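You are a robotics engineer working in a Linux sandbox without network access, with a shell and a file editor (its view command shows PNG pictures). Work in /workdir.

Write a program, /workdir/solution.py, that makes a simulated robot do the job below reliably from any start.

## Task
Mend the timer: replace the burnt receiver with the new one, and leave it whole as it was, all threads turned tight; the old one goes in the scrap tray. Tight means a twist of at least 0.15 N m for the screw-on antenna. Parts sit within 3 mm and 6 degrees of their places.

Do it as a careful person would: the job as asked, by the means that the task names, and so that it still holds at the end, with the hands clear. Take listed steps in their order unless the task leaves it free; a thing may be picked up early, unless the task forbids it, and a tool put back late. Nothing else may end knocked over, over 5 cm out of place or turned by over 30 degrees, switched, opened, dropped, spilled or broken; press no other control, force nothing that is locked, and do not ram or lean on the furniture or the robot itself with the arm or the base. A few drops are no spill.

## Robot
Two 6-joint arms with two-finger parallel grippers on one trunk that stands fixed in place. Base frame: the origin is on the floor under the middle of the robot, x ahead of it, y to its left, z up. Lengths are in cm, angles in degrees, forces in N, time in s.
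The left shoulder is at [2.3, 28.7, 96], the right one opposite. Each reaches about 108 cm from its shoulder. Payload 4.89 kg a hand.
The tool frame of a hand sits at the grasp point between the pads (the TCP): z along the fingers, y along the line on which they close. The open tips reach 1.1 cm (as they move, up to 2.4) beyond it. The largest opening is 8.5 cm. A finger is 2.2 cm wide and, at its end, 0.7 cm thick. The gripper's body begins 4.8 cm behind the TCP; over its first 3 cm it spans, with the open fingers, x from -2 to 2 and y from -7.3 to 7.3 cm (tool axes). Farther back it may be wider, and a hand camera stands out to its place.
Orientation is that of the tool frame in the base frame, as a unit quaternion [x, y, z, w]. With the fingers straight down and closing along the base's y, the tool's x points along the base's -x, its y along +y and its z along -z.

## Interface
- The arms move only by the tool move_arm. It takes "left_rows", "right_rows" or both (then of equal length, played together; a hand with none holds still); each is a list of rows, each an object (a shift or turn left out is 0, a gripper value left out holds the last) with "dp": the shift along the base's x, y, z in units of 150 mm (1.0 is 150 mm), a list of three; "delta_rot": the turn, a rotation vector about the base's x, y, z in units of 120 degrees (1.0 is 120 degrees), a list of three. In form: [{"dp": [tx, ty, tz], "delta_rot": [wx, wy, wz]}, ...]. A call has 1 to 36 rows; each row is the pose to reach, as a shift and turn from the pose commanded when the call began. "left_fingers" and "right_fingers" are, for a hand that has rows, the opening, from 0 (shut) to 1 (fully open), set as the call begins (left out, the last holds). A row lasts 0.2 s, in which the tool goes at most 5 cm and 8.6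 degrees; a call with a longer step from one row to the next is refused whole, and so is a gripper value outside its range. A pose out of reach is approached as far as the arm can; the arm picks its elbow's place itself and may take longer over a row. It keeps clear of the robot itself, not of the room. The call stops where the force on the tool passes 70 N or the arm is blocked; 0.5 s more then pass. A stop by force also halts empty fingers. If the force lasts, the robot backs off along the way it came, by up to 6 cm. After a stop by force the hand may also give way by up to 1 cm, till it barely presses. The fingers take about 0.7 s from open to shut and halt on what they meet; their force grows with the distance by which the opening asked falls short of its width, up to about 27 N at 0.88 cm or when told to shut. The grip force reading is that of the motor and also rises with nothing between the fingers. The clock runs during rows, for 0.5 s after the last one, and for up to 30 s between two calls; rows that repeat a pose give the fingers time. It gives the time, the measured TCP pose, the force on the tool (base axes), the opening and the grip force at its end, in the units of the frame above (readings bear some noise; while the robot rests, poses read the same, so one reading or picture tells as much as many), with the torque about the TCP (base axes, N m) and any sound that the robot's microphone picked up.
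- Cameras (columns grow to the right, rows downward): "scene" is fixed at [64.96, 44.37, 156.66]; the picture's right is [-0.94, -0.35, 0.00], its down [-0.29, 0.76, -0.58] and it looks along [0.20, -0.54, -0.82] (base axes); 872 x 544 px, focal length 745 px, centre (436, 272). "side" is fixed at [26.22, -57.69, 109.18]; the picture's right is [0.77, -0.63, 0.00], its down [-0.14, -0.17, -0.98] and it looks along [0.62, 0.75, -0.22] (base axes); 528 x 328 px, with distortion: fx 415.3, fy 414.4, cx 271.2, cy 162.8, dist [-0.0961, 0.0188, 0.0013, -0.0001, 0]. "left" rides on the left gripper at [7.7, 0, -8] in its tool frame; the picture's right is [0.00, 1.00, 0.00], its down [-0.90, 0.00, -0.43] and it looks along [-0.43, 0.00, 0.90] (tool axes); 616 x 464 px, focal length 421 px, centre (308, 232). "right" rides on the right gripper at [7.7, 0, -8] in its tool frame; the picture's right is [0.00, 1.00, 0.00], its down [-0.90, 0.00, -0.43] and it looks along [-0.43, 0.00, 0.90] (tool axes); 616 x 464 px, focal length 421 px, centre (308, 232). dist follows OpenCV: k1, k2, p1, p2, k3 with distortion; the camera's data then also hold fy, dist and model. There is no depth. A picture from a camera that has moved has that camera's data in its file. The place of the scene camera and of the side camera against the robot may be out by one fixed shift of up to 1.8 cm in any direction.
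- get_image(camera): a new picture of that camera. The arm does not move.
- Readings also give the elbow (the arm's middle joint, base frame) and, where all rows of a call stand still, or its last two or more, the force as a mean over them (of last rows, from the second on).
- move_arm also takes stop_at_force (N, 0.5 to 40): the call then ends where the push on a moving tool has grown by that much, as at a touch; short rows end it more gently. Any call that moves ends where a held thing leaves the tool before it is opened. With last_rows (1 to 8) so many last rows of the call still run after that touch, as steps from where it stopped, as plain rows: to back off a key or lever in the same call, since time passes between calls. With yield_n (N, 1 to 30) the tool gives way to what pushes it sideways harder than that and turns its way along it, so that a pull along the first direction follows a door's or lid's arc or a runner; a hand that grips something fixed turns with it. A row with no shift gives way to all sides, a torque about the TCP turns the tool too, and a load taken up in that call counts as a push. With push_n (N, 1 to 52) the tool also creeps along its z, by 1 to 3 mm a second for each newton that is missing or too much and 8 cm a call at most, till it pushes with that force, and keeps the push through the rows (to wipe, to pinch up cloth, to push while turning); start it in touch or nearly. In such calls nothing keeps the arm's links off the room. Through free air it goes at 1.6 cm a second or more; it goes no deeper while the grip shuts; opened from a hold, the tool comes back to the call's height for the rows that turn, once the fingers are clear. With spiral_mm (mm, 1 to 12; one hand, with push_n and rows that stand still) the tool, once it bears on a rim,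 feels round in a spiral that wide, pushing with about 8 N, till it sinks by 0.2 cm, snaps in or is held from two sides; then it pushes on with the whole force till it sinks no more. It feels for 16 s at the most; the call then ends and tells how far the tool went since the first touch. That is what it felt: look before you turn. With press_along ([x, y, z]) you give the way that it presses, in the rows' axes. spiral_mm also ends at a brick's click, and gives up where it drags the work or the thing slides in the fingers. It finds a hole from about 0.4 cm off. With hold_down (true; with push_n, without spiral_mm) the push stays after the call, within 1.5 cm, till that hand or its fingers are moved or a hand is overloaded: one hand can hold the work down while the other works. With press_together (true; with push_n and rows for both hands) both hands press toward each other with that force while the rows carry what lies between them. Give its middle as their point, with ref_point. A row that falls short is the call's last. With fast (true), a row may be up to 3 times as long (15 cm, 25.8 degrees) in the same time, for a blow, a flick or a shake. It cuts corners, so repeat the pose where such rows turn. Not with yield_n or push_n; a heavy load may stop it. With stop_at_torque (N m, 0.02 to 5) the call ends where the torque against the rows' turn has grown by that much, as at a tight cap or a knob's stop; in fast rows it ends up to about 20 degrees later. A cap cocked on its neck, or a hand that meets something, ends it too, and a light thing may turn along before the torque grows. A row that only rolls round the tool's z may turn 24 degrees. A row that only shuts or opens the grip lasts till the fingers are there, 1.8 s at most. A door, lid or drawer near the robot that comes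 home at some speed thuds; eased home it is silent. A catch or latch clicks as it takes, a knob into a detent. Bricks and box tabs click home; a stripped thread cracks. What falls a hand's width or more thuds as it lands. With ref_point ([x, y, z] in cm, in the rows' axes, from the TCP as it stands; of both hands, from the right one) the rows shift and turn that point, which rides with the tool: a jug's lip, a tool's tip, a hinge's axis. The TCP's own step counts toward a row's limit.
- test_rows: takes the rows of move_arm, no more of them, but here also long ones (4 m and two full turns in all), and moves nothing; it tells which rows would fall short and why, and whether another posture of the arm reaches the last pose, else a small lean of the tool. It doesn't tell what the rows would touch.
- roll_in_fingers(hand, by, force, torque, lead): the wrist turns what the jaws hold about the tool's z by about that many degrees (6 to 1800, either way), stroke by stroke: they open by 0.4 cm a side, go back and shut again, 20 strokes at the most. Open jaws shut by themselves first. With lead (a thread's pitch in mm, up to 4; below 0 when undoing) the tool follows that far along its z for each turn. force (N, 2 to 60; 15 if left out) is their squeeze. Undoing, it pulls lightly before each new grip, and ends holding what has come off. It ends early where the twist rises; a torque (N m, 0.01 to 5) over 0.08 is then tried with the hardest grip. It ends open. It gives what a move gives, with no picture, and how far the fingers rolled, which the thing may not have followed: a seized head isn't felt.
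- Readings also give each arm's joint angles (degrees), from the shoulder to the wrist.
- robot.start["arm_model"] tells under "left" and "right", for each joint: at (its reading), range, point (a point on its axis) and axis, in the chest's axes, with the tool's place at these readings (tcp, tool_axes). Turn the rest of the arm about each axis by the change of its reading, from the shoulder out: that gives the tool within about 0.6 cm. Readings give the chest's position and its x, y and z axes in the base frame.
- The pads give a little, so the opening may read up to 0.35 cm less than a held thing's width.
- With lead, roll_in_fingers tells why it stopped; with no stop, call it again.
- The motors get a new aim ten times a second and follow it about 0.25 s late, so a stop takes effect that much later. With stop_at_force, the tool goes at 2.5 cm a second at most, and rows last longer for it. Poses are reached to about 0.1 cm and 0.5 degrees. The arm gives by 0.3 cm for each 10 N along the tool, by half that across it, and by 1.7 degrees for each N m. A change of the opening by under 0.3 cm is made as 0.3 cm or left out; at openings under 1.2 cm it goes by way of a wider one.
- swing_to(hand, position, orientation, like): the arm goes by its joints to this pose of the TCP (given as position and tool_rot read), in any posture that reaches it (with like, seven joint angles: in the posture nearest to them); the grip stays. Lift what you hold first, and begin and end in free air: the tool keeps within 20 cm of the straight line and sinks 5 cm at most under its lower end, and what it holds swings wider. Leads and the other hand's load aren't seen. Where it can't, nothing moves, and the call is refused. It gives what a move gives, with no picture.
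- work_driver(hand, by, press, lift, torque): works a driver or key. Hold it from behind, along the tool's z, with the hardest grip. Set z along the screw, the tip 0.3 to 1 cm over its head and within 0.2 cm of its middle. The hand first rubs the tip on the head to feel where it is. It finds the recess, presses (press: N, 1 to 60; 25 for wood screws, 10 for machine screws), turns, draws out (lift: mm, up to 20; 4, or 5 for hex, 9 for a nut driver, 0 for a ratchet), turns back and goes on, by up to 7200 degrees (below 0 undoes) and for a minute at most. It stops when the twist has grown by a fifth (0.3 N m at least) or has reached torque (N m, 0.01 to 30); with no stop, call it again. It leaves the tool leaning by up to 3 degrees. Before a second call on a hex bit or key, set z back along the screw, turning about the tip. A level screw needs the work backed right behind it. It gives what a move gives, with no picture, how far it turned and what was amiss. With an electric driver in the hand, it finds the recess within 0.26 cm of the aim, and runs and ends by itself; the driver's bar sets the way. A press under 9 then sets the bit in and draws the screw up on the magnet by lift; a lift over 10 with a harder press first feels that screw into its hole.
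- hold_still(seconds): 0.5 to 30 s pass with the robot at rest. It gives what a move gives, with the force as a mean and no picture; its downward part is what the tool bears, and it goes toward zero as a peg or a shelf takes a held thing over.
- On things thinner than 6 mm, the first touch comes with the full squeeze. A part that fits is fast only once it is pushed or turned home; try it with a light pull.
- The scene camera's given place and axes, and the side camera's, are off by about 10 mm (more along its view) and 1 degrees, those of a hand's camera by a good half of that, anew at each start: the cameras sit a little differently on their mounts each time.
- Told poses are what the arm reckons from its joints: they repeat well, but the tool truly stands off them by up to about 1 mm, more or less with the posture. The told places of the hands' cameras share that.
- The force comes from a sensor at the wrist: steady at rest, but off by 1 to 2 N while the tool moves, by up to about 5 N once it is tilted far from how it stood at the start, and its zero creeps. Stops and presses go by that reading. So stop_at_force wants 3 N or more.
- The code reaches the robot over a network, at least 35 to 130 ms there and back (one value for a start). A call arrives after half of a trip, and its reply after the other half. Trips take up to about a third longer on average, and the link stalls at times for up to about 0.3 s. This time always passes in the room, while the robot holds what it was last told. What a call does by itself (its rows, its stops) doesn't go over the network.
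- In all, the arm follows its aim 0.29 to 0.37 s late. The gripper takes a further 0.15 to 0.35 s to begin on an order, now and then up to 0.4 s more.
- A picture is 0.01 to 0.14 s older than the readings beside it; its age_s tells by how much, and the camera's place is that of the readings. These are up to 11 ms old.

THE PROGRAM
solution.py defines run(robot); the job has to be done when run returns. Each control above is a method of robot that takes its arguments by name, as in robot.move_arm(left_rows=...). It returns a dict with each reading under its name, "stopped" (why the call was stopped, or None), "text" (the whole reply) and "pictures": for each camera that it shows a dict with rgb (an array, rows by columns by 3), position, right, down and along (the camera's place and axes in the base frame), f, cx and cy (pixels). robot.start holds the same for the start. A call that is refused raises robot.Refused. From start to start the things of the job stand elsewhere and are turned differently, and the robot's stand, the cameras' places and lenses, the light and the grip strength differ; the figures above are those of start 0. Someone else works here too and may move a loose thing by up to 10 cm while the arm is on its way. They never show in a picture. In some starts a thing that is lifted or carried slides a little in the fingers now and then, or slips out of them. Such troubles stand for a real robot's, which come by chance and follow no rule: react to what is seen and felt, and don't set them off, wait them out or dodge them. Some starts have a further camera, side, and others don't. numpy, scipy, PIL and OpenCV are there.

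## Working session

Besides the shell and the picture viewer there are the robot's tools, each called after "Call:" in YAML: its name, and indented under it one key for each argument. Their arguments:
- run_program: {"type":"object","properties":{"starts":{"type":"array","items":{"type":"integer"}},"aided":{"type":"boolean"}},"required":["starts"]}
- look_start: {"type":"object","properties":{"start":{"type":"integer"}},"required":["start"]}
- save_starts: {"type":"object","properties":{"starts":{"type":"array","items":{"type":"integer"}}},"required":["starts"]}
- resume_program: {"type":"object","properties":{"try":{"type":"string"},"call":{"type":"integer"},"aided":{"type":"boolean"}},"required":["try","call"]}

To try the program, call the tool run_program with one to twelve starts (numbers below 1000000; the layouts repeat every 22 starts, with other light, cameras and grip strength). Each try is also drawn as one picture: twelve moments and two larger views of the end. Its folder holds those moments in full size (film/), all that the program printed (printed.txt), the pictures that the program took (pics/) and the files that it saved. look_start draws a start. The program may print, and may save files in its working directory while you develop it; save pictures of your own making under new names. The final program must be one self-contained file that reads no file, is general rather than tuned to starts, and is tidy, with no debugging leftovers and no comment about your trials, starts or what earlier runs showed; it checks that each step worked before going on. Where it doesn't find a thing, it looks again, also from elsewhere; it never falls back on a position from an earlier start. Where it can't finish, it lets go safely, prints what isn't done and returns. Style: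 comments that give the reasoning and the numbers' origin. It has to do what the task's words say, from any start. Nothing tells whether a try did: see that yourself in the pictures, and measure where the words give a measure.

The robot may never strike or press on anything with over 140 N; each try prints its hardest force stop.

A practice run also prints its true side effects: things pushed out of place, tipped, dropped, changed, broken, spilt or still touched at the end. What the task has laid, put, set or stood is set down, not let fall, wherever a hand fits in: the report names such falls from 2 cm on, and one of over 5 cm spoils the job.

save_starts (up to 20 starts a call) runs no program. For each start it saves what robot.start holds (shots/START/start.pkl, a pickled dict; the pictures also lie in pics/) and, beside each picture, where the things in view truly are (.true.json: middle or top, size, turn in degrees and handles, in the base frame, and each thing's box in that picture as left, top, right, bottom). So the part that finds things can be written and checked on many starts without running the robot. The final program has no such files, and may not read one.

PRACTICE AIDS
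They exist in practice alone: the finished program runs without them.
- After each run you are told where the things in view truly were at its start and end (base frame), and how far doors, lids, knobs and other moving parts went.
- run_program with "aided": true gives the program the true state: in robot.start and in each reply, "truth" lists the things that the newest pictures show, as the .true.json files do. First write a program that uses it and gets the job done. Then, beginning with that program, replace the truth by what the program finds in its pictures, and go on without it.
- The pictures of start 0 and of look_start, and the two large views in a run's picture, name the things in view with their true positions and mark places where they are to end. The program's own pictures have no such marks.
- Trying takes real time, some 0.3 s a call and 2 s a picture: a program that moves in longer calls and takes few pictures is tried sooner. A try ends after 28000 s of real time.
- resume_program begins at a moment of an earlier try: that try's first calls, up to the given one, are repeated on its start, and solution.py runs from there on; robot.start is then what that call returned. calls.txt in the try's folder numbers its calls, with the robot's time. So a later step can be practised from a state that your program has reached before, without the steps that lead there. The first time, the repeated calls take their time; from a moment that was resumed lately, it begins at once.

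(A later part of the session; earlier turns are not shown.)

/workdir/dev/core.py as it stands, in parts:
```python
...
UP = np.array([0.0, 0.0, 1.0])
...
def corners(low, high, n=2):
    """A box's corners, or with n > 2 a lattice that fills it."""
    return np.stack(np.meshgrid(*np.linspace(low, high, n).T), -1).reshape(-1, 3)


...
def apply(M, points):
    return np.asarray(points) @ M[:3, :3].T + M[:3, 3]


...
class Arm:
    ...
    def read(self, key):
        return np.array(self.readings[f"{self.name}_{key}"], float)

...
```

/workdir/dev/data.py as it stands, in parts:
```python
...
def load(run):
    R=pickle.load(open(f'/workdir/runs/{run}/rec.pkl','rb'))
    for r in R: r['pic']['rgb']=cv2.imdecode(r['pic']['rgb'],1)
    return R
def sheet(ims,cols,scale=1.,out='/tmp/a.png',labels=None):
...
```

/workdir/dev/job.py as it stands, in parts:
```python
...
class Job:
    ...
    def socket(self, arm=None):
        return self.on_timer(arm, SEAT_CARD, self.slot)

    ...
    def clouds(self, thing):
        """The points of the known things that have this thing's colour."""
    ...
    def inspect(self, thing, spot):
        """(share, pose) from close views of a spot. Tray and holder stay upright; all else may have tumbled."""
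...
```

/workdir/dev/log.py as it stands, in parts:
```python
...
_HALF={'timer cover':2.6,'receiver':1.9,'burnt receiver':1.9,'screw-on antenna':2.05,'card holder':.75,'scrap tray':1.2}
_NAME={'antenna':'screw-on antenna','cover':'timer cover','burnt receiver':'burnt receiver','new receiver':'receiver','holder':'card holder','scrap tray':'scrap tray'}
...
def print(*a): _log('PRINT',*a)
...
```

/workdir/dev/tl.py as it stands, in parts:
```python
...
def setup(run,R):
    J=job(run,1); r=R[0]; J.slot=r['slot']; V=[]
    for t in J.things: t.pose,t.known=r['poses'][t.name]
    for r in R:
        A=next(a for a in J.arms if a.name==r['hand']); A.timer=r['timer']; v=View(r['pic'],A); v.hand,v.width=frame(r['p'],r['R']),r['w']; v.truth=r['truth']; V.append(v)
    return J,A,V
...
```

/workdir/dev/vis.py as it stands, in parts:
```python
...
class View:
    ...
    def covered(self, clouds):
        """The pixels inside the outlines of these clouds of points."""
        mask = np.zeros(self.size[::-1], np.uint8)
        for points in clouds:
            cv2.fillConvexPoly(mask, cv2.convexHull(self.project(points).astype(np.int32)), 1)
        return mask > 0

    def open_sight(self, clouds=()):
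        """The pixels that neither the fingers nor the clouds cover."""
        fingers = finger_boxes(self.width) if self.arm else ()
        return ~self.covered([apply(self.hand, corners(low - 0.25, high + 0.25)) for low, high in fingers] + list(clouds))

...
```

```bash
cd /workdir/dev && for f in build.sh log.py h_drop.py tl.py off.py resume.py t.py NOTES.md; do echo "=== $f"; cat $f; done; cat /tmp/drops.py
```

```text
=== build.sh
#!/bin/bash
cd /workdir/dev
if [ "$1" = final ]; then cat head.py core.py vis.py parts.py job.py > ../solution.py; else cat head.py core.py vis.py parts.py job.py $@ log.py > ../solution.py; fi
python3 -c "import ast;ast.parse(open('/workdir/solution.py').read())" && wc -l ../solution.py
=== log.py


# ---- dev only
import pickle as _pk, traceback as _tb, time as _tm, base64 as _b64, zlib as _zl
np.set_printoptions(precision=2, suppress=True, linewidth=200)
_L=[]; _REC=[]; _TR={'truth':[]}; _J={}; _TAG=['']; _N=[0]; _SNAP=[]
_RESUME=globals().get('_RESUME'); _HOOK=globals().get('_HOOK')
def _log(*a):
    _L.append(' '.join(str(x) for x in a))
_HALF={'timer cover':2.6,'receiver':1.9,'burnt receiver':1.9,'screw-on antenna':2.05,'card holder':.75,'scrap tray':1.2}
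_NAME={'antenna':'screw-on antenna','cover':'timer cover','burnt receiver':'burnt receiver','new receiver':'receiver','holder':'card holder','scrap tray':'scrap tray'}
def _err(thing):
    if thing is None or thing.pose is None: return ''
    n=_NAME[thing.name]; c=apply(thing.pose,UP*_HALF[n]); ts=[t for t in _TR['truth'] if t['name']==n and 'centre' in t]
    s=f"{thing.name} at {c} yaw {heading(thing.pose[:3,0]):.1f} tilt {np.degrees(np.arccos(np.clip(thing.pose[2,2],-1,1))):.1f}"
    if not ts: return s
    t=min(ts,key=lambda t:np.linalg.norm(c-t['centre']))
    return s+f" ERR {c-t['centre']} dyaw {wrap(heading(thing.pose[:3,0])-t['yaw']-90,90):.1f} truetilt {t['tilt']}"
_oc=Arm._call
def _call(A,rows,end,**o):
    try: return _oc(A,rows,end,**o)
    finally:
        _N[0]+=1; r=A.readings; oo={k[-12:]:(round(v,2) if not isinstance(v,list) else '') for k,v in o.items()}
        _log(f"    {A.name[0]} #{_N[0]} t{r['time']} n{len(rows)} {oo or ''} p{A.p} e{A.p-end[0]} F{A.force.round(1)} Mz{A.read('moment')[2]} w{A.width}",(r['stopped'] or '')[:110],r.get('heard','') or '')
Arm._call=_call
def _picture(A):
    r=A.robot.get_image(camera=A.name); v=View(r['pictures'][A.name],A); _TR['truth']=r.get('truth',[]); _N[0]+=1
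    p=dict(r['pictures'][A.name]); p['rgb']=cv2.imencode('.png',p['rgb'])[1]; J=_J['job']
    _REC.append(dict(tag=_TAG[0],hand=A.name,cam=A.name,pic=p,p=A.p,R=A.R,w=A.width,truth=_TR['truth'],time=A.readings['time'],mount=A.mount,timer=A.timer,
        held=A.held and A.held.name,hold=A.hold,poses={t.name:(t.pose,t.known) for t in J.things},slot=J.slot))
    _log(f"   pic {len(_REC)-1}"); return v
Arm.picture=_picture
_SH=[]
_of=fit
def fit(*a,**k):
    r=_of(*a,**k); _SH.append(r[1]); return r
def _state(J):
    return dict(timer=J.timer,slot=J.slot,map=J.map and {k:(v.astype(np.float16) if k=='clear' else v) for k,v in J.map.__dict__.items()},able=[a.name for a in J.able],things={t.name:(t.pose,t.known) for t in J.things},
        arms={a.name:dict(mount=a.mount,timer=a.timer,held=a.held and a.held.name,hold=a.hold,grip=a.grip and tuple(a.grip),held_width=a.held_width,aim_p=a.aim_p,aim_R=a.aim_R) for a in J.arms})
def _restore(J,S):
    J.timer,J.slot=S['timer'],S['slot']; J.map=TableMap.__new__(TableMap); J.map.__dict__.update(S['map']); J.map.clear=J.map.clear.astype(float); J.able=[a for a in J.arms if a.name in S['able']]
    for t in J.things: t.pose,t.known=S['things'][t.name]
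    for a in J.arms:
        a.__dict__.update(S['arms'][a.name]); a.held=next((t for t in J.things if t.name==a.held),None); a.grip=a.grip and a.held and min(a.held.grips,key=lambda g:np.abs(g.pose-a.grip[0]).sum())
_STEPS='find_timer antenna_off cover_off spot_burnt burnt_out new_in cover_on antenna_on'.split()
def _wrap(name,after=None,top=False):
    f=getattr(Job,name,None)
    if f is None: return
    def g(J,*a,**k):
        _J['job']=J; n=len(_SH); t0=_tm.process_time()
        if name in _STEPS:
            if _RESUME and _STEPS.index(name)<_STEPS.index(_RESUME['step']): return
            _SNAP.append(dict(step=name,call=_N[0],state=_state(J),start=_J['start']))
        if top: _TAG[0]=name; _log('STEP',name,[x.name for x in a if hasattr(x,'name')],f'snap {len(_SNAP)-1} call {_N[0]}')
        try: r=f(J,*a,**k)
        except (Astray,Failed) as e:
            if not hasattr(e,'told'): e.told=1; _log('  !!',name,type(e).__name__,e,'share %.2f'%max(_SH[n:],default=0))
            raise
        if after and (x:=after(J,r,*a)) is not None: _log('  ',name,x,'share %.2f'%max(_SH[n:],default=0),'%.1fs'%(_tm.process_time()-t0))
        return r
    setattr(Job,name,g)
def _timer(T): return f"{T[:3,3]} {heading(T[:3,0]):.2f}" if T is not None else None
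_DONE={'new_in':'card','cover_on':'cover','antenna_on':'antenna'}
for _n in _STEPS+['find','leave']: _wrap(_n,(lambda J,r,*a:_err(a[0])) if _n=='find' else (lambda J,r,*a,_n=_n:'RESULT '+_err(getattr(J,_DONE[_n]))) if _n in _DONE else None,top=True)
_wrap('survey',lambda J,r,A,*a:f"{A.name} {len(r)} timer {_timer(A.timer)} mount {(np.linalg.inv(A.told_mount)@A.mount)[:3,3]}")
_wrap('track',lambda J,r,A,t,*a:_err(t))
_wrap('measure_hold',lambda J,r,A,*a:f"hold {apply(A.hold,A.held.shape.middle)} "+_err(A.held))
_wrap('measure_board',lambda J,r,A,*a:_timer(A.timer))
_wrap('take',lambda J,r,A,t,g:f"{A.name} hold {apply(A.hold,A.held.shape.middle)} grip {rotvec(g.pose[:3,:3]@DOWN).round(0)} {g.opening}")
_wrap('inspect',lambda J,r,t,spot:f"{t.name} spot {spot} -> share {r[0]:.2f} at {apply(r[1],t.shape.middle)} z {r[1][:3,2]}")
_wrap('rests',lambda J,r,*a:f"{sum(np.isfinite(c) for c,_ in r)} of {len(r)}")
_init=Job.__init__
def _jinit(J,robot):
    class F: start=_RESUME['start'] if _RESUME else robot.start
    _J['start']={k:({n:{**p,'rgb':None} for n,p in v.items()} if k=='pictures' else v) for k,v in F.start.items() if k!='truth'}
    _init(J,F); J.robot=robot
    for a in J.arms: a.robot=robot
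    if _RESUME: _restore(J,_RESUME['state']); J.arms[0].readings.update(robot.hold_still(seconds=.5)); _N[0]=_RESUME['call']+1
Job.__init__=_jinit
_run=run
_print=print
def print(*a): _log('PRINT',*a)
def run(robot):
    if _HOOK: _HOOK()
    try: _run(robot)
    except SystemExit: pass
    except Exception as e:
        _log(_tb.format_exc()); _print('EXC',repr(e)[:200])
    finally:
        open('log.txt','w').write('\n'.join(_L)); _pk.dump(_REC,open('rec.pkl','wb')); _pk.dump(_SNAP,open('snap.pkl','wb'))
        _print([l.strip()[3:80] for l in _L if '!!' in l][:8],[l[6:60] for l in _L if l.startswith('PRINT')][-1:])
=== h_drop.py

def _HOOK():
    rng=np.random.default_rng(int(abs(_tm.time()*1000))%100000)
    left=dict(_DROPS); S=dict(n=None)
    ROWS={'antenna_off':(5,12),'cover_off':(13,22),'burnt_out':(3,11),'new_in':(6,19),'cover_on':(12,22),'antenna_on':(6,18)}
    op=Arm.play
    def play(A,poses,opening=None,**o):
        t=A.held; step=_SNAP[-1]['step'] if _SNAP else ''
        if not t: S['n']=None
        if t and left.get(step,0)>0 and 'push_n' not in o:
            if S['n'] is None: S['n']=int(rng.integers(*ROWS[step])) if rng.random()<left[step] else 10**6
            if S['n']>10**5: left[step]=0
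            if S['n']<len(poses):
                k=S['n']; S['n']=None; left[step]-=1
                if k: op(A,poses[:k],**o)
                A.held=None; t.pose=A.pose@A.hold; t.known=False
                op(A,(poses[k:k+4]+poses[-1:]*2)[:4],opening=A.width+.7); A.fingers(0)
                _log('INJECT',t.name,'from',apply(np.linalg.inv(_J['job'].timer),t.middle).round(1))
                raise Astray(f'INJ {t.name}')
            S['n']-=len(poses)
        return op(A,poses,opening,**o)
    Arm.play=play
=== tl.py
# offline: locate + plan for each DROP case.  usage: tl.py PATTERN [name]
exec(open('/workdir/dev/off.py').read())
import glob,os
sys.path.insert(0,'/workdir/dev'); from data import *
def cases(pat):
    for d in sorted(glob.glob('/workdir/runs/'+pat)):
        run=os.path.basename(d); A=None
        for l in open(d+'/log.txt'):
            if l.startswith('DROP'):
                A=A or load(run); k=int(l.split()[-1]); name=l[5:l.index(' from')]
                if len(A[k:k+3])==3: yield run,k,name,A[k:k+3]
def setup(run,R):
    J=job(run,1); r=R[0]; J.slot=r['slot']; V=[]
    for t in J.things: t.pose,t.known=r['poses'][t.name]
    for r in R:
        A=next(a for a in J.arms if a.name==r['hand']); A.timer=r['timer']; v=View(r['pic'],A); v.hand,v.width=frame(r['p'],r['R']),r['w']; v.truth=r['truth']; V.append(v)
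    return J,A,V
def goals_of(J,t):
    if t is J.antenna: return ANTENNA_GRIPS,spun([(0,J.on_timer(None,SEAT_ANTENNA))],step=45)
    if t is J.cover: return COVER_GRIPS,spun([(0,J.on_timer(None,SEAT_COVER))],step=180)
    if t is J.card: return t.grips,spun([(0,J.socket())],step=180)
    return t.grips,spun([(0,raised(J.tray.pose,.4))],[np.eye(4)]+t.stances)
def chain(J,t):
    out=[]; grips,goals=goals_of(J,t); t0=time.time()
    for _ in range(4):
        usable,places=grips,goals
        for _ in range(4):
            arm,grip,place=J.plan(t,usable,places)
            if arm: break
            usable,places=t.grips,J.rests(t,usable,places)
        else: out.append('NONE'); break
        out.append(f"{arm.name[0]} w{grip.width} c{grip.cost} ->z{place[:3,2].round(0)}")
        if places is goals: break
        t.pose=place
    return ' | '.join(out)+' %.0fs'%(time.time()-t0)
if __name__=='__main__':
  for run,k,name,R in cases(sys.argv[1]):
    if len(sys.argv)>2 and sys.argv[2] not in name: continue
    J,A,V=setup(run,R); th=next(t for t in J.things if t.name==name); t0=time.time()
    guess=apply(th.pose,UP*_HALF[_NAME[name]]); tr=min((t for v in V for t in v.truth if t['name']==_NAME[name] and 'centre' in t),key=lambda t:np.linalg.norm(t['centre']-guess))
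    it=iter(V); J.look=lambda *a:next(it); J.nearest_arm=lambda p:A; J.leads=lambda t:[np.r_[np.array(tr['centre'][:2])+[1.5,-1],J.table+1.5]]
    try: J.find(th)
    except Failed as e: print(run,k,e,_L[-2:]); continue
    P=th.pose
    print(run,k,name,'err',apply(P,UP*_HALF[_NAME[name]])-tr['centre'],'tilt %.0f/%d'%(np.degrees(np.arccos(P[2,2])),tr['tilt']),[l for l in _L if 'inspect' in l][-1].split('->')[1][:11],'%.0fs'%(time.time()-t0),chain(J,th),flush=True)
=== off.py
import pickle,sys,time
exec(open('/workdir/solution.py').read())
def job(run,k):
    S=pickle.load(open(f'/workdir/runs/{run}/snap.pkl','rb'))[k]
    class F: start=S['start']
    J=Job(F); _restore(J,S['state']); _J['job']=J; return J
def gs(g): return g and (rotvec(g.pose[:3,:3]@DOWN).round(0).tolist(),g.opening)
print=_print
=== resume.py
# usage: resume.py RUN SNAP [extra files] -> dev solution.py that goes on from that snapshot; prints the call number
import sys,pickle,base64,zlib,subprocess
S=pickle.load(open(f'/workdir/runs/{sys.argv[1]}/snap.pkl','rb'))[int(sys.argv[2])]
open('/tmp/_res.py','w').write(f"\nimport pickle,base64,zlib\n_RESUME=pickle.loads(zlib.decompress(base64.b64decode({base64.b64encode(zlib.compress(pickle.dumps(S)))!r})))\n")
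subprocess.run(['/workdir/dev/build.sh','/tmp/_res.py']+sys.argv[3:]); print(S['step'],'call',S['call'])
=== t.py
import sys; sys.path.insert(0,'/workdir/dev')
from data import *
np.set_printoptions(precision=3,suppress=True,linewidth=160)
import os,time
def srcs(*n):
    for f in n: exec(open('/workdir/dev/'+f).read(),globals())
srcs('core.py','vis.py','parts.py')
RUNS=['010_start3','010_start2','010_start7','010_start14','010_start15','010_start1','009_start8','009_start1']
HALF={'timer cover':2.6,'receiver':1.9,'burnt receiver':1.9,'screw-on antenna':2.05,'card holder':.75,'scrap tray':1.2}
class FA:
    def __init__(s,n): s.name=n; s.mount=None; s.timer=None
def tposes(v,name):
    return [frame(t['centre'],turn(UP,t['yaw']+90))@frame(-UP*HALF[name]) for t in v.truth if t['name']==name and 'centre' in t]
def tpose(v,name,k=0): return tposes(v,name)[k]
def views(run,cal=True,log=False):
    arms={n:FA(n) for n in('left','right')}; out=[]
    for r in load(run):
        A=arms[r['hand']]; A.pose,A.width=frame(r['p'],r['R']),r['w']
        v=View(r['pic'],A if r['cam']!='scene' else None); v.tag=r['tag']; v.truth=r['truth']; v.rec=r; out.append(v)
        if A.mount is None and v.arm: A.mount=A.told_mount=np.linalg.inv(v.hand)@v.told
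    if cal:
        for A in arms.values():
            S=[]
            for v in out:
                if v.arm is A and v.tag in('calib','cov_above','ant_above'):
                    P0=tpose(v,'timer cover'); P,sh=sight_cover(v,P0)
                    if sh>.7: S.append((v.hand,np.linalg.inv(v.camera)@P))
                    elif log: print('bad',v.tag,sh)
            if len(S)<2: continue
            seat,mis=calibrate(A,S,P0); A.timer=seat@frame(-UP*1.4); A.err=np.linalg.inv(P0)@seat
            if log: print(run,A.name,len(S),A.err[:3,3],rotvec(A.err[:3,:3])[2].round(2),round(mis,3))
    return out
def draw(v,items,box=None,z=3,others=(),extra=None):
    im=(255*(np.clip(v.rgb,0,255)/255)**.7).astype(np.uint8); pts=np.concatenate([outline(s,p,v,others)[1] for s,p in items]+([v.project(extra)] if extra is not None else []))
    if box is None: c=(pts.min(0)+pts.max(0))/2; h=int((pts.max(0)-pts.min(0)).max()/2+10); box=(c,h)
    c,h=box; s=z*70/h
    M=np.array([[s,0,s*(h-c[0])],[0,s,s*(h-c[1])]]); im=cv2.warpAffine(im,M,(140*z,140*z),flags=cv2.INTER_CUBIC)
    for p in pts@M[:,:2].T+M[:,2]: cv2.circle(im,tuple((p*16).astype(int)),16,(255,255,0),-1,cv2.LINE_AA,4)
    return im
def rect(v,P,ax,lo,hi,res=.01):
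    "rectified picture of a plane: P frame, ax two axis vectors, ranges; with a 1 cm tick grid"
    a=np.arange(lo[0],hi[0],res); b=np.arange(hi[1],lo[1],-res); g=np.stack(np.meshgrid(a,b),-1)
    im=sample(v.rgb,v.project(apply(P,g@np.array(ax,float)))); im=(255*(np.clip(im,0,255)/255)**.7).astype(np.uint8)
    for x in np.arange(np.ceil(lo[0]*2),hi[0]*2)/2:
        for y in np.arange(np.ceil(lo[1]*2),hi[1]*2)/2: cv2.circle(im,(int(round((x-lo[0])/res)),int(round((hi[1]-y)/res))),2 if x%1==0 and y%1==0 else 1,(255,0,0) if x==0 or y==0 else (255,255,0),-1)
    return im
def views2(run):
    out=[]
    for r in load(run):
        A=FA(r['hand']); A.pose,A.width,A.mount,A.timer,A.hold=frame(r['p'],r['R']),r['w'],r['mount'],r['timer'],r['hold']
        v=View(r['pic'],A); v.tag=r['tag']; v.truth=r['truth']; v.rec=r; v.k=len(out); out.append(v)
    return out
=== NOTES.md
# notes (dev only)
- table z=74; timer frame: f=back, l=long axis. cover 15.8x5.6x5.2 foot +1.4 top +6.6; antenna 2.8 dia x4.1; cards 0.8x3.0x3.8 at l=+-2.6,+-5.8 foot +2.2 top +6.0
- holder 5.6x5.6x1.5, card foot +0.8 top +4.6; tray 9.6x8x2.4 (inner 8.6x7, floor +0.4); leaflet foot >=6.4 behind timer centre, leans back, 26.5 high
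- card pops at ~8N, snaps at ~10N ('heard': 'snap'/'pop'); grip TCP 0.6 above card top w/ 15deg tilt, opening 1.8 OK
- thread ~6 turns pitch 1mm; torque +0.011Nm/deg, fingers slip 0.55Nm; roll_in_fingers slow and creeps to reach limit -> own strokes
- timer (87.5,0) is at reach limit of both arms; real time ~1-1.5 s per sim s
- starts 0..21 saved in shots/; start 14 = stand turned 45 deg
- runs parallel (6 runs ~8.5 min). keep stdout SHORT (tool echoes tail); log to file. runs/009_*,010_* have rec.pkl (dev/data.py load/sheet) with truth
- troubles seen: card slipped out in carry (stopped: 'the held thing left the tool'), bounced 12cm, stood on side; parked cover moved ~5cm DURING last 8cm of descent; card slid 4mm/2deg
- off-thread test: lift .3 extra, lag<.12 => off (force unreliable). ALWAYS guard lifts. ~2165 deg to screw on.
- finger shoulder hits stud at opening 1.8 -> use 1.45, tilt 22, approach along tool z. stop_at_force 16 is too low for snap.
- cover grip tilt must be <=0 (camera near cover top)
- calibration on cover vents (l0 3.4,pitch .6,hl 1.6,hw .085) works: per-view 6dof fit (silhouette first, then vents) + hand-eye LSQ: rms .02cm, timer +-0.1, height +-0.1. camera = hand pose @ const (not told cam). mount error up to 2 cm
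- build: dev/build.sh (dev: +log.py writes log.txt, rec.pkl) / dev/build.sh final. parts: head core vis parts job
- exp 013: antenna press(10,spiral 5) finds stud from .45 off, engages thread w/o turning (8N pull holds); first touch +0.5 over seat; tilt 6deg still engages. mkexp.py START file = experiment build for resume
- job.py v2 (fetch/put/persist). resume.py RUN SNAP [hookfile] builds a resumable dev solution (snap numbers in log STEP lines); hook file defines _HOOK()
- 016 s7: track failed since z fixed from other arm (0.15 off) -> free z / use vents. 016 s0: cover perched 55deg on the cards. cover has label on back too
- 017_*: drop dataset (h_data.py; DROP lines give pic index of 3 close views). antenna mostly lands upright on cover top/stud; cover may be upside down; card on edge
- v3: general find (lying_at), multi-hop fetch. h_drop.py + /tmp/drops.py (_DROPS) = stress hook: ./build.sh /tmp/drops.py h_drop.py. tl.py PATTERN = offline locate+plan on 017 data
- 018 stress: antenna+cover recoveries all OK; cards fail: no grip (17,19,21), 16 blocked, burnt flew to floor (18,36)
_DROPS=dict(antenna_off=.5,cover_off=.5,burnt_out=.6,new_in=1,cover_on=.4,antenna_on=.6)
```

```bash
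cd /workdir/runs && ls | tail -20; for s in 17 19 21 16; do echo "=== $s"; grep -v '^    [lr] \|pic ' 018_start$s/log.txt | grep -n 'STEP\|INJECT\|inspect\|!!\|rests\|find ' | tail -22 | cut -c1-190; done; cat /workdir/dev/data.py
```

```text
017_start13
017_start15
017_start16
017_start17
017_start18
017_start19
017_start20
017_start21
017_start22
017_start25
017_start29
017_start36
018_start13
018_start16
018_start17
018_start18
018_start19
018_start20
018_start21
018_start36
=== 17
18:   inspect cover spot [71.98  4.84 75.54] -> share 0.98 at [71.56  4.89 76.56] z [ 0. -0.  1.] share 1.00 21.4s
19:   find cover at [71.56  4.89 76.56] yaw -0.8 tilt 0.3 ERR [-0.04 -0.01 -0.04] dyaw 0.2 truetilt 0 share 1.00 21.5s
25:STEP spot_burnt [] snap 4 call 112
27:STEP burnt_out [] snap 5 call 116
28:STEP find ['scrap tray'] snap 5 call 116
29:   inspect scrap tray spot [ 82.03 -13.97  75.54] -> share 0.82 at [ 82.07 -14.05  75.37] z [0. 0. 1.] share 0.82 0.2s
30:   find scrap tray at [ 82.07 -14.05  75.24] yaw 0.2 tilt 0.0 ERR [ 0.07 -0.05  0.04] dyaw 0.2 truetilt 0 share 0.82 0.3s
36:INJECT burnt receiver from [-0.1 -2.6  7.2]
37:  !! burnt_out Astray INJ burnt receiver share 0.89
39:STEP burnt_out [] snap 6 call 130
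40:STEP find ['scrap tray'] snap 6 call 130
41:   inspect scrap tray spot [ 81.95 -14.06  75.54] -> share 0.82 at [ 82.01 -14.01  75.37] z [0. 0. 1.] share 0.82 0.2s
42:   find scrap tray at [ 82.01 -14.01  75.24] yaw 0.2 tilt 0.0 ERR [ 0.01 -0.01  0.04] dyaw 0.2 truetilt 0 share 0.82 0.3s
43:STEP find ['burnt receiver'] snap 6 call 135
44:   inspect burnt receiver spot [82.02  3.13 75.54] -> share 0.70 at [80.08  0.67 75.7 ] z [ 0.26  0.4  -0.88] share 0.70 27.6s
45:   find burnt receiver at [80.08  0.67 75.7 ] yaw -83.4 tilt 151.8 ERR [-1.72 -1.73 -2.9 ] dyaw 7.6 truetilt 25 share 0.70 27.7s
46:   rests 96 of 96 share 0.00 5.6s
47:   rests 96 of 96 share 0.00 3.5s
48:   rests 96 of 96 share 0.00 3.8s
49:   rests 96 of 96 share 0.00 4.2s
50:  !! burnt_out Failed no hand can bring the burnt receiver to its place share 0.82
52:STEP leave [] snap 6 call 144
=== 19
27:STEP cover_off [] snap 4 call 110
28:STEP find ['cover'] snap 4 call 110
29:   inspect cover spot [71.98 10.05 75.53] -> share 0.99 at [71.47 10.07 76.72] z [0. 0. 1.] share 1.00 21.1s
30:   find cover at [71.47 10.07 76.72] yaw -1.2 tilt 0.2 ERR [ 0.07 -0.03  0.12] dyaw -0.2 truetilt 0 share 1.00 21.2s
36:STEP spot_burnt [] snap 5 call 133
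38:STEP burnt_out [] snap 6 call 137
39:STEP find ['scrap tray'] snap 6 call 137
40:   inspect scrap tray spot [81.94 -9.02 75.53] -> share 0.99 at [82.03 -8.97 75.36] z [0. 0. 1.] share 0.99 0.2s
41:   find scrap tray at [82.03 -8.97 75.23] yaw -180.0 tilt 0.0 ERR [0.03 0.03 0.03] dyaw 0.0 truetilt 0 share 0.99 0.3s
50:STEP new_in [] snap 7 call 158
59:INJECT new receiver from [ 0.4  4.4 10.6]
60:  !! new_in Astray INJ new receiver share 1.00
62:STEP new_in [] snap 8 call 171
63:STEP find ['new receiver'] snap 8 call 171
64:   inspect new receiver spot [88.36 11.97 75.53] -> share 0.80 at [89.35 11.6  74.56] z [ 0.74 -0.67  0.  ] share 0.80 27.9s
65:   find new receiver at [89.35 11.6  74.56] yaw 47.8 tilt 89.7 ERR [-0.05 -0.    0.16] dyaw 32.8 truetilt 90 share 0.80 28.0s
66:   rests 60 of 96 share 0.00 1.9s
67:   rests 96 of 96 share 0.00 3.7s
68:   rests 96 of 96 share 0.00 4.7s
69:   rests 96 of 96 share 0.00 5.0s
70:  !! new_in Failed no hand can bring the new receiver to its place share 0.80
72:STEP leave [] snap 8 call 179
=== 21
17:STEP find ['cover'] snap 3 call 93
18:   inspect cover spot [79.57 -0.01 75.47] -> share 0.99 at [79.09  0.13 76.7 ] z [ 0. -0.  1.] share 0.99 20.1s
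19:   find cover at [79.09  0.13 76.7 ] yaw -1.7 tilt 0.2 ERR [-0.01  0.03  0.1 ] dyaw 0.3 truetilt 0 share 0.99 20.2s
25:STEP spot_burnt [] snap 4 call 115
27:STEP burnt_out [] snap 5 call 119
28:STEP find ['scrap tray'] snap 5 call 119
29:   inspect scrap tray spot [ 86.94 -14.1   75.47] -> share 0.82 at [ 87.03 -14.05  75.3 ] z [0. 0. 1.] share 0.82 0.2s
30:   find scrap tray at [ 87.03 -14.05  75.17] yaw -0.2 tilt 0.0 ERR [ 0.03 -0.05 -0.03] dyaw -0.2 truetilt 0 share 0.82 0.3s
39:STEP new_in [] snap 6 call 140
48:INJECT new receiver from [-4.3  3.3 10.5]
49:  !! new_in Astray INJ new receiver share 0.96
51:STEP new_in [] snap 7 call 153
52:STEP find ['new receiver'] snap 7 call 153
53:   inspect new receiver spot [83.29  8.26 75.47] -> share 0.60 at [82.9   5.2  75.11] z [-0.51 -0.84 -0.18] share 0.60 29.0s
54:   inspect new receiver spot [83.58  5.   75.47] -> share 0.56 at [85.    4.73 75.62] z [ 0.31  0.23 -0.92] share 0.56 29.0s
55:   find new receiver at [82.9   5.2  75.11] yaw -33.3 tilt 100.2 ERR [-0.    0.    0.11] dyaw -39.3 truetilt 100 share 0.60 58.5s
56:   rests 74 of 96 share 0.00 1.5s
57:   rests 96 of 96 share 0.00 2.6s
58:   rests 96 of 96 share 0.00 3.0s
59:   rests 96 of 96 share 0.00 3.0s
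60:  !! new_in Failed no hand can bring the new receiver to its place share 0.60
62:STEP leave [] snap 7 call 182
=== 16
57:   find scrap tray at [77.01 -9.02 75.28] yaw 179.8 tilt 0.0 ERR [ 0.01 -0.02  0.08] dyaw -0.2 truetilt 0 share 0.82 0.3s
58:STEP find ['burnt receiver'] snap 7 call 162
59:   inspect burnt receiver spot [78.66 -1.74 75.58] -> share 0.73 at [78.83 -1.31 74.66] z [ 0.83 -0.55 -0.11] share 0.73 27.2s
60:   find burnt receiver at [78.83 -1.31 74.66] yaw 56.5 tilt 96.4 ERR [ 0.03 -0.01  0.06] dyaw -0.5 truetilt 97 share 0.73 27.3s
64:  !! burnt_out Astray the fingers did not get round the burnt receiver share 0.82
66:STEP burnt_out [] snap 8 call 178
67:STEP find ['scrap tray'] snap 8 call 178
68:   inspect scrap tray spot [76.88 -8.96 75.58] -> share 0.82 at [76.97 -9.02 75.41] z [0. 0. 1.] share 0.82 0.2s
69:   find scrap tray at [76.97 -9.02 75.28] yaw 179.9 tilt 0.0 ERR [-0.03 -0.02  0.08] dyaw -0.1 truetilt 0 share 0.82 0.3s
70:STEP find ['burnt receiver'] snap 8 call 184
71:   inspect burnt receiver spot [78.66 -1.67 75.58] -> share 0.77 at [78.8  -1.32 74.7 ] z [ 0.83 -0.55 -0.11] share 0.77 28.2s
72:   find burnt receiver at [78.8  -1.32 74.7 ] yaw 56.4 tilt 96.3 ERR [ 0.   -0.02  0.1 ] dyaw -0.6 truetilt 97 share 0.77 28.3s
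76:  !! burnt_out Astray the fingers did not get round the burnt receiver share 0.82
78:STEP burnt_out [] snap 9 call 200
79:STEP find ['scrap tray'] snap 9 call 200
80:   inspect scrap tray spot [76.86 -9.22 75.58] -> share 0.82 at [76.97 -9.18 75.41] z [0. 0. 1.] share 0.82 0.2s
81:   find scrap tray at [76.97 -9.18 75.28] yaw 179.4 tilt 0.0 ERR [-0.03  0.02  0.08] dyaw -0.6 truetilt 0 share 0.82 0.3s
82:STEP find ['burnt receiver'] snap 9 call 206
83:   inspect burnt receiver spot [78.7  -1.46 75.58] -> share 0.78 at [78.79 -1.31 74.68] z [ 0.83 -0.55 -0.11] share 0.78 21.5s
84:   find burnt receiver at [78.79 -1.31 74.68] yaw 56.5 tilt 96.5 ERR [-0.01 -0.01  0.08] dyaw -0.5 truetilt 97 share 0.78 21.6s
88:  !! burnt_out Astray the fingers did not get round the burnt receiver share 0.82
91:STEP leave [] snap 9 call 222
import pickle, cv2, numpy as np
def load(run):
    R=pickle.load(open(f'/workdir/runs/{run}/rec.pkl','rb'))
    for r in R: r['pic']['rgb']=cv2.imdecode(r['pic']['rgb'],1)
    return R
def sheet(ims,cols,scale=1.,out='/tmp/a.png',labels=None):
    ims=[cv2.resize(np.ascontiguousarray(i),None,fx=scale,fy=scale,interpolation=cv2.INTER_CUBIC if scale>1 else cv2.INTER_AREA) for i in ims]
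    ims=[np.dstack([i]*3) if i.ndim==2 else i for i in ims]
    h=max(i.shape[0] for i in ims); w=max(i.shape[1] for i in ims)
    W=np.zeros((h*((len(ims)+cols-1)//cols),w*cols,3),np.uint8)
    for k,i in enumerate(ims):
        i=i.copy()
        if labels: cv2.putText(i,str(labels[k]),(3,14),0,.5,(255,255,0),1)
        W[(k//cols)*h:(k//cols)*h+i.shape[0],(k%cols)*w:(k%cols)*w+i.shape[1]]=i
    cv2.imwrite(out,W[...,::-1])
if __name__=='__main__':
    import sys
    R=load(sys.argv[1]); ks=[int(k) for k in sys.argv[4:]]
    sheet([R[k]['pic']['rgb'] for k in ks],int(sys.argv[2]),float(sys.argv[3]),labels=[f"{k} {R[k]['tag']}" for k in ks])
```

```bash
cd /workdir/dev && cat > /tmp/v.py <<'E'
import sys,re; sys.path.insert(0,'/workdir/dev')
from data import *
ims=[];lab=[]
for s in (17,19,21,16):
    run=f'018_start{s}'; L=open(f'/workdir/runs/{run}/log.txt').read().split('\n'); R=load(run)
    k=None
    for l in L:
        m=re.match(r'\s+pic (\d+)',l)
        if m: k=int(m.group(1))
        if 'inspect' in l and 'receiver' in l: break
    for j in (k-2,k-1,k): ims.append(R[j]['pic']['rgb'][60:400,100:520]); lab.append(f'{s}/{j}')
sheet(ims,3,0.9,labels=lab)
E
python3 /tmp/v.py
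```

```text
(no output)
```

View /tmp/a.png

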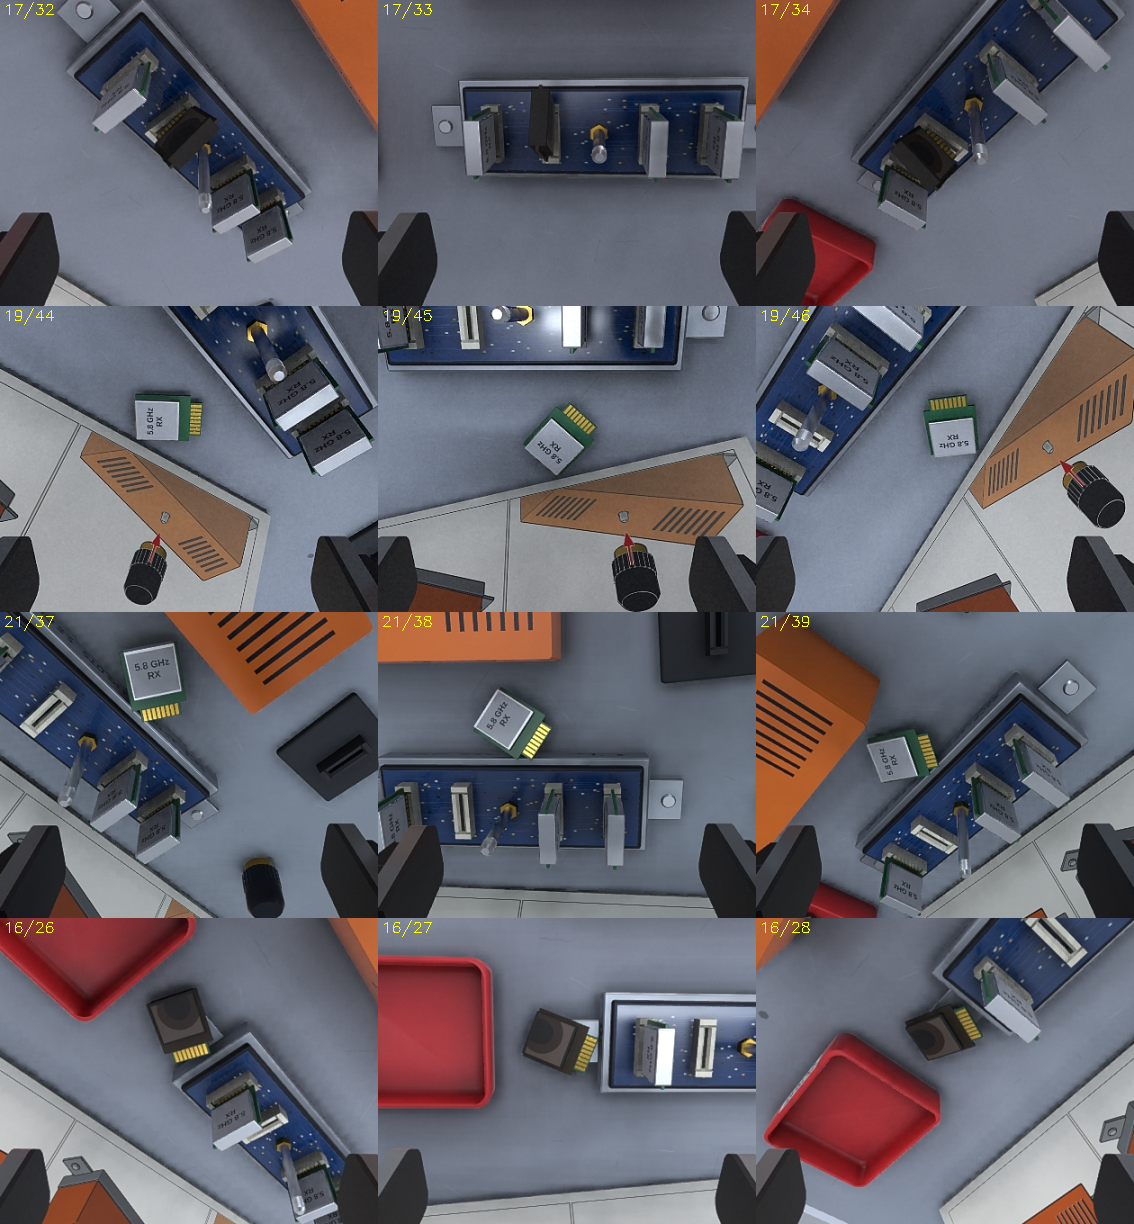

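```bash
cd /workdir/dev && cat > tf.py <<'E'
# offline replay of inspect() calls of stress runs.  usage: tf.py PATTERN [name] ; MASK=1 draws masks
exec(open('/workdir/dev/tl.py').read().split("if __name__")[0])
import re
def inspections(pat,name=''):
    for d in sorted(glob.glob('/workdir/runs/'+pat)):
        run=os.path.basename(d); A=None; k=None
        for l in open(d+'/log.txt'):
            m=re.match(r'\s+pic (\d+)',l)
            if m: k=int(m.group(1))
            m=re.match(r'\s+inspect (.*) spot \[(.*?)\] -> share (\S+)',l)
            if m and name in m.group(1) and m.group(1) not in('scrap tray','holder'):
                A=A or load(run); yield run,k,m.group(1),np.array(m.group(2).split(),float),float(m.group(3)),A[k-2:k+1]
if __name__=='__main__':
  ims=[]
  for run,k,name,spot,old,R in inspections(sys.argv[1],sys.argv[2] if len(sys.argv)>2 else ''):
    J,A,V=setup(run,R); th=next(t for t in J.things if t.name==name); t0=time.time()
    if os.environ.get('MASK'):
        for v in V[1:2]:
            im=v.rgb.astype(np.uint8).copy(); im[th.mask(v)&v.open_sight(J.clouds(th))]=(255,0,255); ims.append(im)
        continue
    it=iter(V); J.look=lambda *a:next(it); J.nearest_arm=lambda p:A
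    sh,P=J.inspect(th,spot); c=apply(P,UP*_HALF[_NAME[name]])
    ts=[t for v in V for t in v.truth if t['name']==_NAME[name] and 'centre' in t]
    tr=min(ts,key=lambda t:np.linalg.norm(t['centre']-c)) if ts else None
    print(run,k,name,'share %.2f (was %.2f)'%(sh,old),'err',tr and (c-tr['centre'],'tilt %.0f/%d'%(np.degrees(np.arccos(P[2,2])),tr['tilt']),'spot off %.1f'%np.linalg.norm((spot-tr['centre'])[:2])),'%.0fs'%(time.time()-t0),flush=True)
  if ims: sheet(ims[:12],4,.45)
E
./build.sh; MASK=1 python3 tf.py '018_*' burnt; python3 - <<'E'
import sys; sys.argv=['x']
exec(open('/workdir/dev/tf.py').read().split("if __name__=='__main__':\n  ims")[0])
for r in inspections('018_*','receiver'): print(r[:5])
E
```

```text
1700 ../solution.py
('018_start13', 52, 'new receiver', array([88.36, -7.46, 75.64]), 0.82)
('018_start16', 28, 'burnt receiver', array([77.38, -0.13, 75.58]), 0.71)
('018_start16', 37, 'burnt receiver', array([78.64, -1.77, 75.58]), 0.77)
('018_start16', 46, 'burnt receiver', array([78.66, -1.74, 75.58]), 0.73)
('018_start16', 55, 'burnt receiver', array([78.66, -1.67, 75.58]), 0.77)
('018_start16', 64, 'burnt receiver', array([78.7 , -1.46, 75.58]), 0.78)
('018_start17', 34, 'burnt receiver', array([82.02,  3.13, 75.54]), 0.7)
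('018_start18', 28, 'burnt receiver', array([86.94, -3.21, 75.5 ]), 0.9)
('018_start19', 46, 'new receiver', array([88.36, 11.97, 75.53]), 0.8)
('018_start20', 40, 'new receiver', array([83.12, 24.81, 75.53]), 0.79)
('018_start21', 39, 'new receiver', array([83.29,  8.26, 75.47]), 0.6)
('018_start21', 47, 'new receiver', array([83.58,  5.  , 75.47]), 0.56)
('018_start36', 36, 'burnt receiver', array([ 64.52, -47.62,  75.51]), 0.65)
('018_start36', 43, 'burnt receiver', array([ 64.08, -47.99,  75.51]), 0.86)
```

View /tmp/a.png

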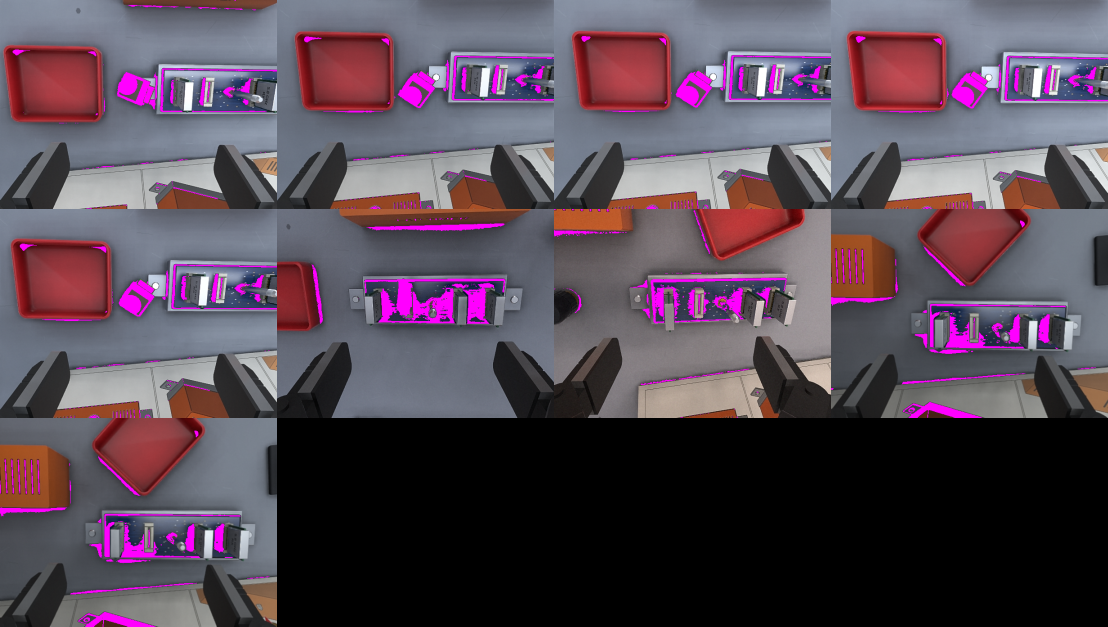

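```bash
cd /workdir/dev && cat > /tmp/v.py <<'E'
import sys; sys.argv=['x']
exec(open('/workdir/dev/tf.py').read().split("if __name__=='__main__':\n  ims")[0])
def sooty(view):
    colour=np.log(view.smooth+4)
    warm=colour[...,0]-colour[...,2]
    grey=np.ptp(colour,axis=2)<0.35
    value=view.smooth.max(2)
    return warm-np.median(warm[grey]), value/np.percentile(value,65), colour[...,0]-colour[...,1]-np.median((colour[...,0]-colour[...,1])[grey])
ims=[]
for run in ['018_start%d'%s for s in (13,16,17,18,19,20,21,36)]+['016_start%d'%s for s in (1,2,3,4)]:
    try: R=load(run)
    except Exception as e: continue
    k=[i for i,r in enumerate(R) if r['tag']=='spot_burnt'][0]
    J,A,V=setup(run,R[k:k+2]); J.slot=-2.6
    v=V[0]; w,val,rg=sooty(v); m=v.covered([apply(J.socket(A),corners((-1.2,-.3,1.4),(1.2,.3,3.7)))])
    board=v.covered([apply(A.timer,corners((-2,-1.6,2.1),(-1,1.6,2.1)))])
    print(run,'card warm',np.percentile(w[m],[10,50,90]),'rg',np.percentile(rg[m],[10,50,90]),'val',np.percentile(val[m],[10,50,90]),'board',np.percentile(w[board],[50,90]))
    im=v.rgb.astype(np.uint8).copy(); im[(w>0.1)&(val<0.7)&(rg<0.45)]=(255,0,255); ims.append(im)
sheet(ims,4,.45)
E
python3 /tmp/v.py
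```

```text
018_start13 card warm [0.1  0.13 0.19] rg [0.03 0.05 0.1 ] val [0.15 0.23 0.24] board [-0.76 -0.49]
018_start16 card warm [0.11 0.13 0.18] rg [0.04 0.05 0.08] val [0.23 0.3  0.31] board [-0.8  -0.46]
018_start17 card warm [0.11 0.15 0.26] rg [0.03 0.07 0.13] val [0.17 0.24 0.26] board [-0.78 -0.48]
018_start18 card warm [0.1  0.12 0.17] rg [0.03 0.06 0.09] val [0.22 0.28 0.3 ] board [-0.57 -0.48]
018_start19 card warm [0.11 0.13 0.24] rg [0.04 0.05 0.13] val [0.12 0.23 0.26] board [-0.49 -0.39]
018_start20 card warm [0.09 0.12 0.17] rg [0.03 0.06 0.12] val [0.15 0.23 0.24] board [-0.68 -0.49]
018_start21 card warm [0.09 0.13 0.26] rg [0.02 0.05 0.13] val [0.15 0.23 0.28] board [-0.45 -0.35]
018_start36 card warm [0.12 0.14 0.16] rg [0.04 0.06 0.08] val [0.23 0.24 0.26] board [-0.42 -0.22]
016_start1 card warm [0.1  0.13 0.15] rg [0.03 0.05 0.08] val [0.24 0.27 0.29] board [-0.37 -0.18]
016_start2 card warm [0.08 0.1  0.14] rg [0.03 0.05 0.08] val [0.27 0.29 0.31] board [-0.56 -0.36]
016_start4 card warm [0.1  0.13 0.26] rg [0.03 0.06 0.13] val [0.17 0.25 0.28] board [-0.44 -0.37]
```

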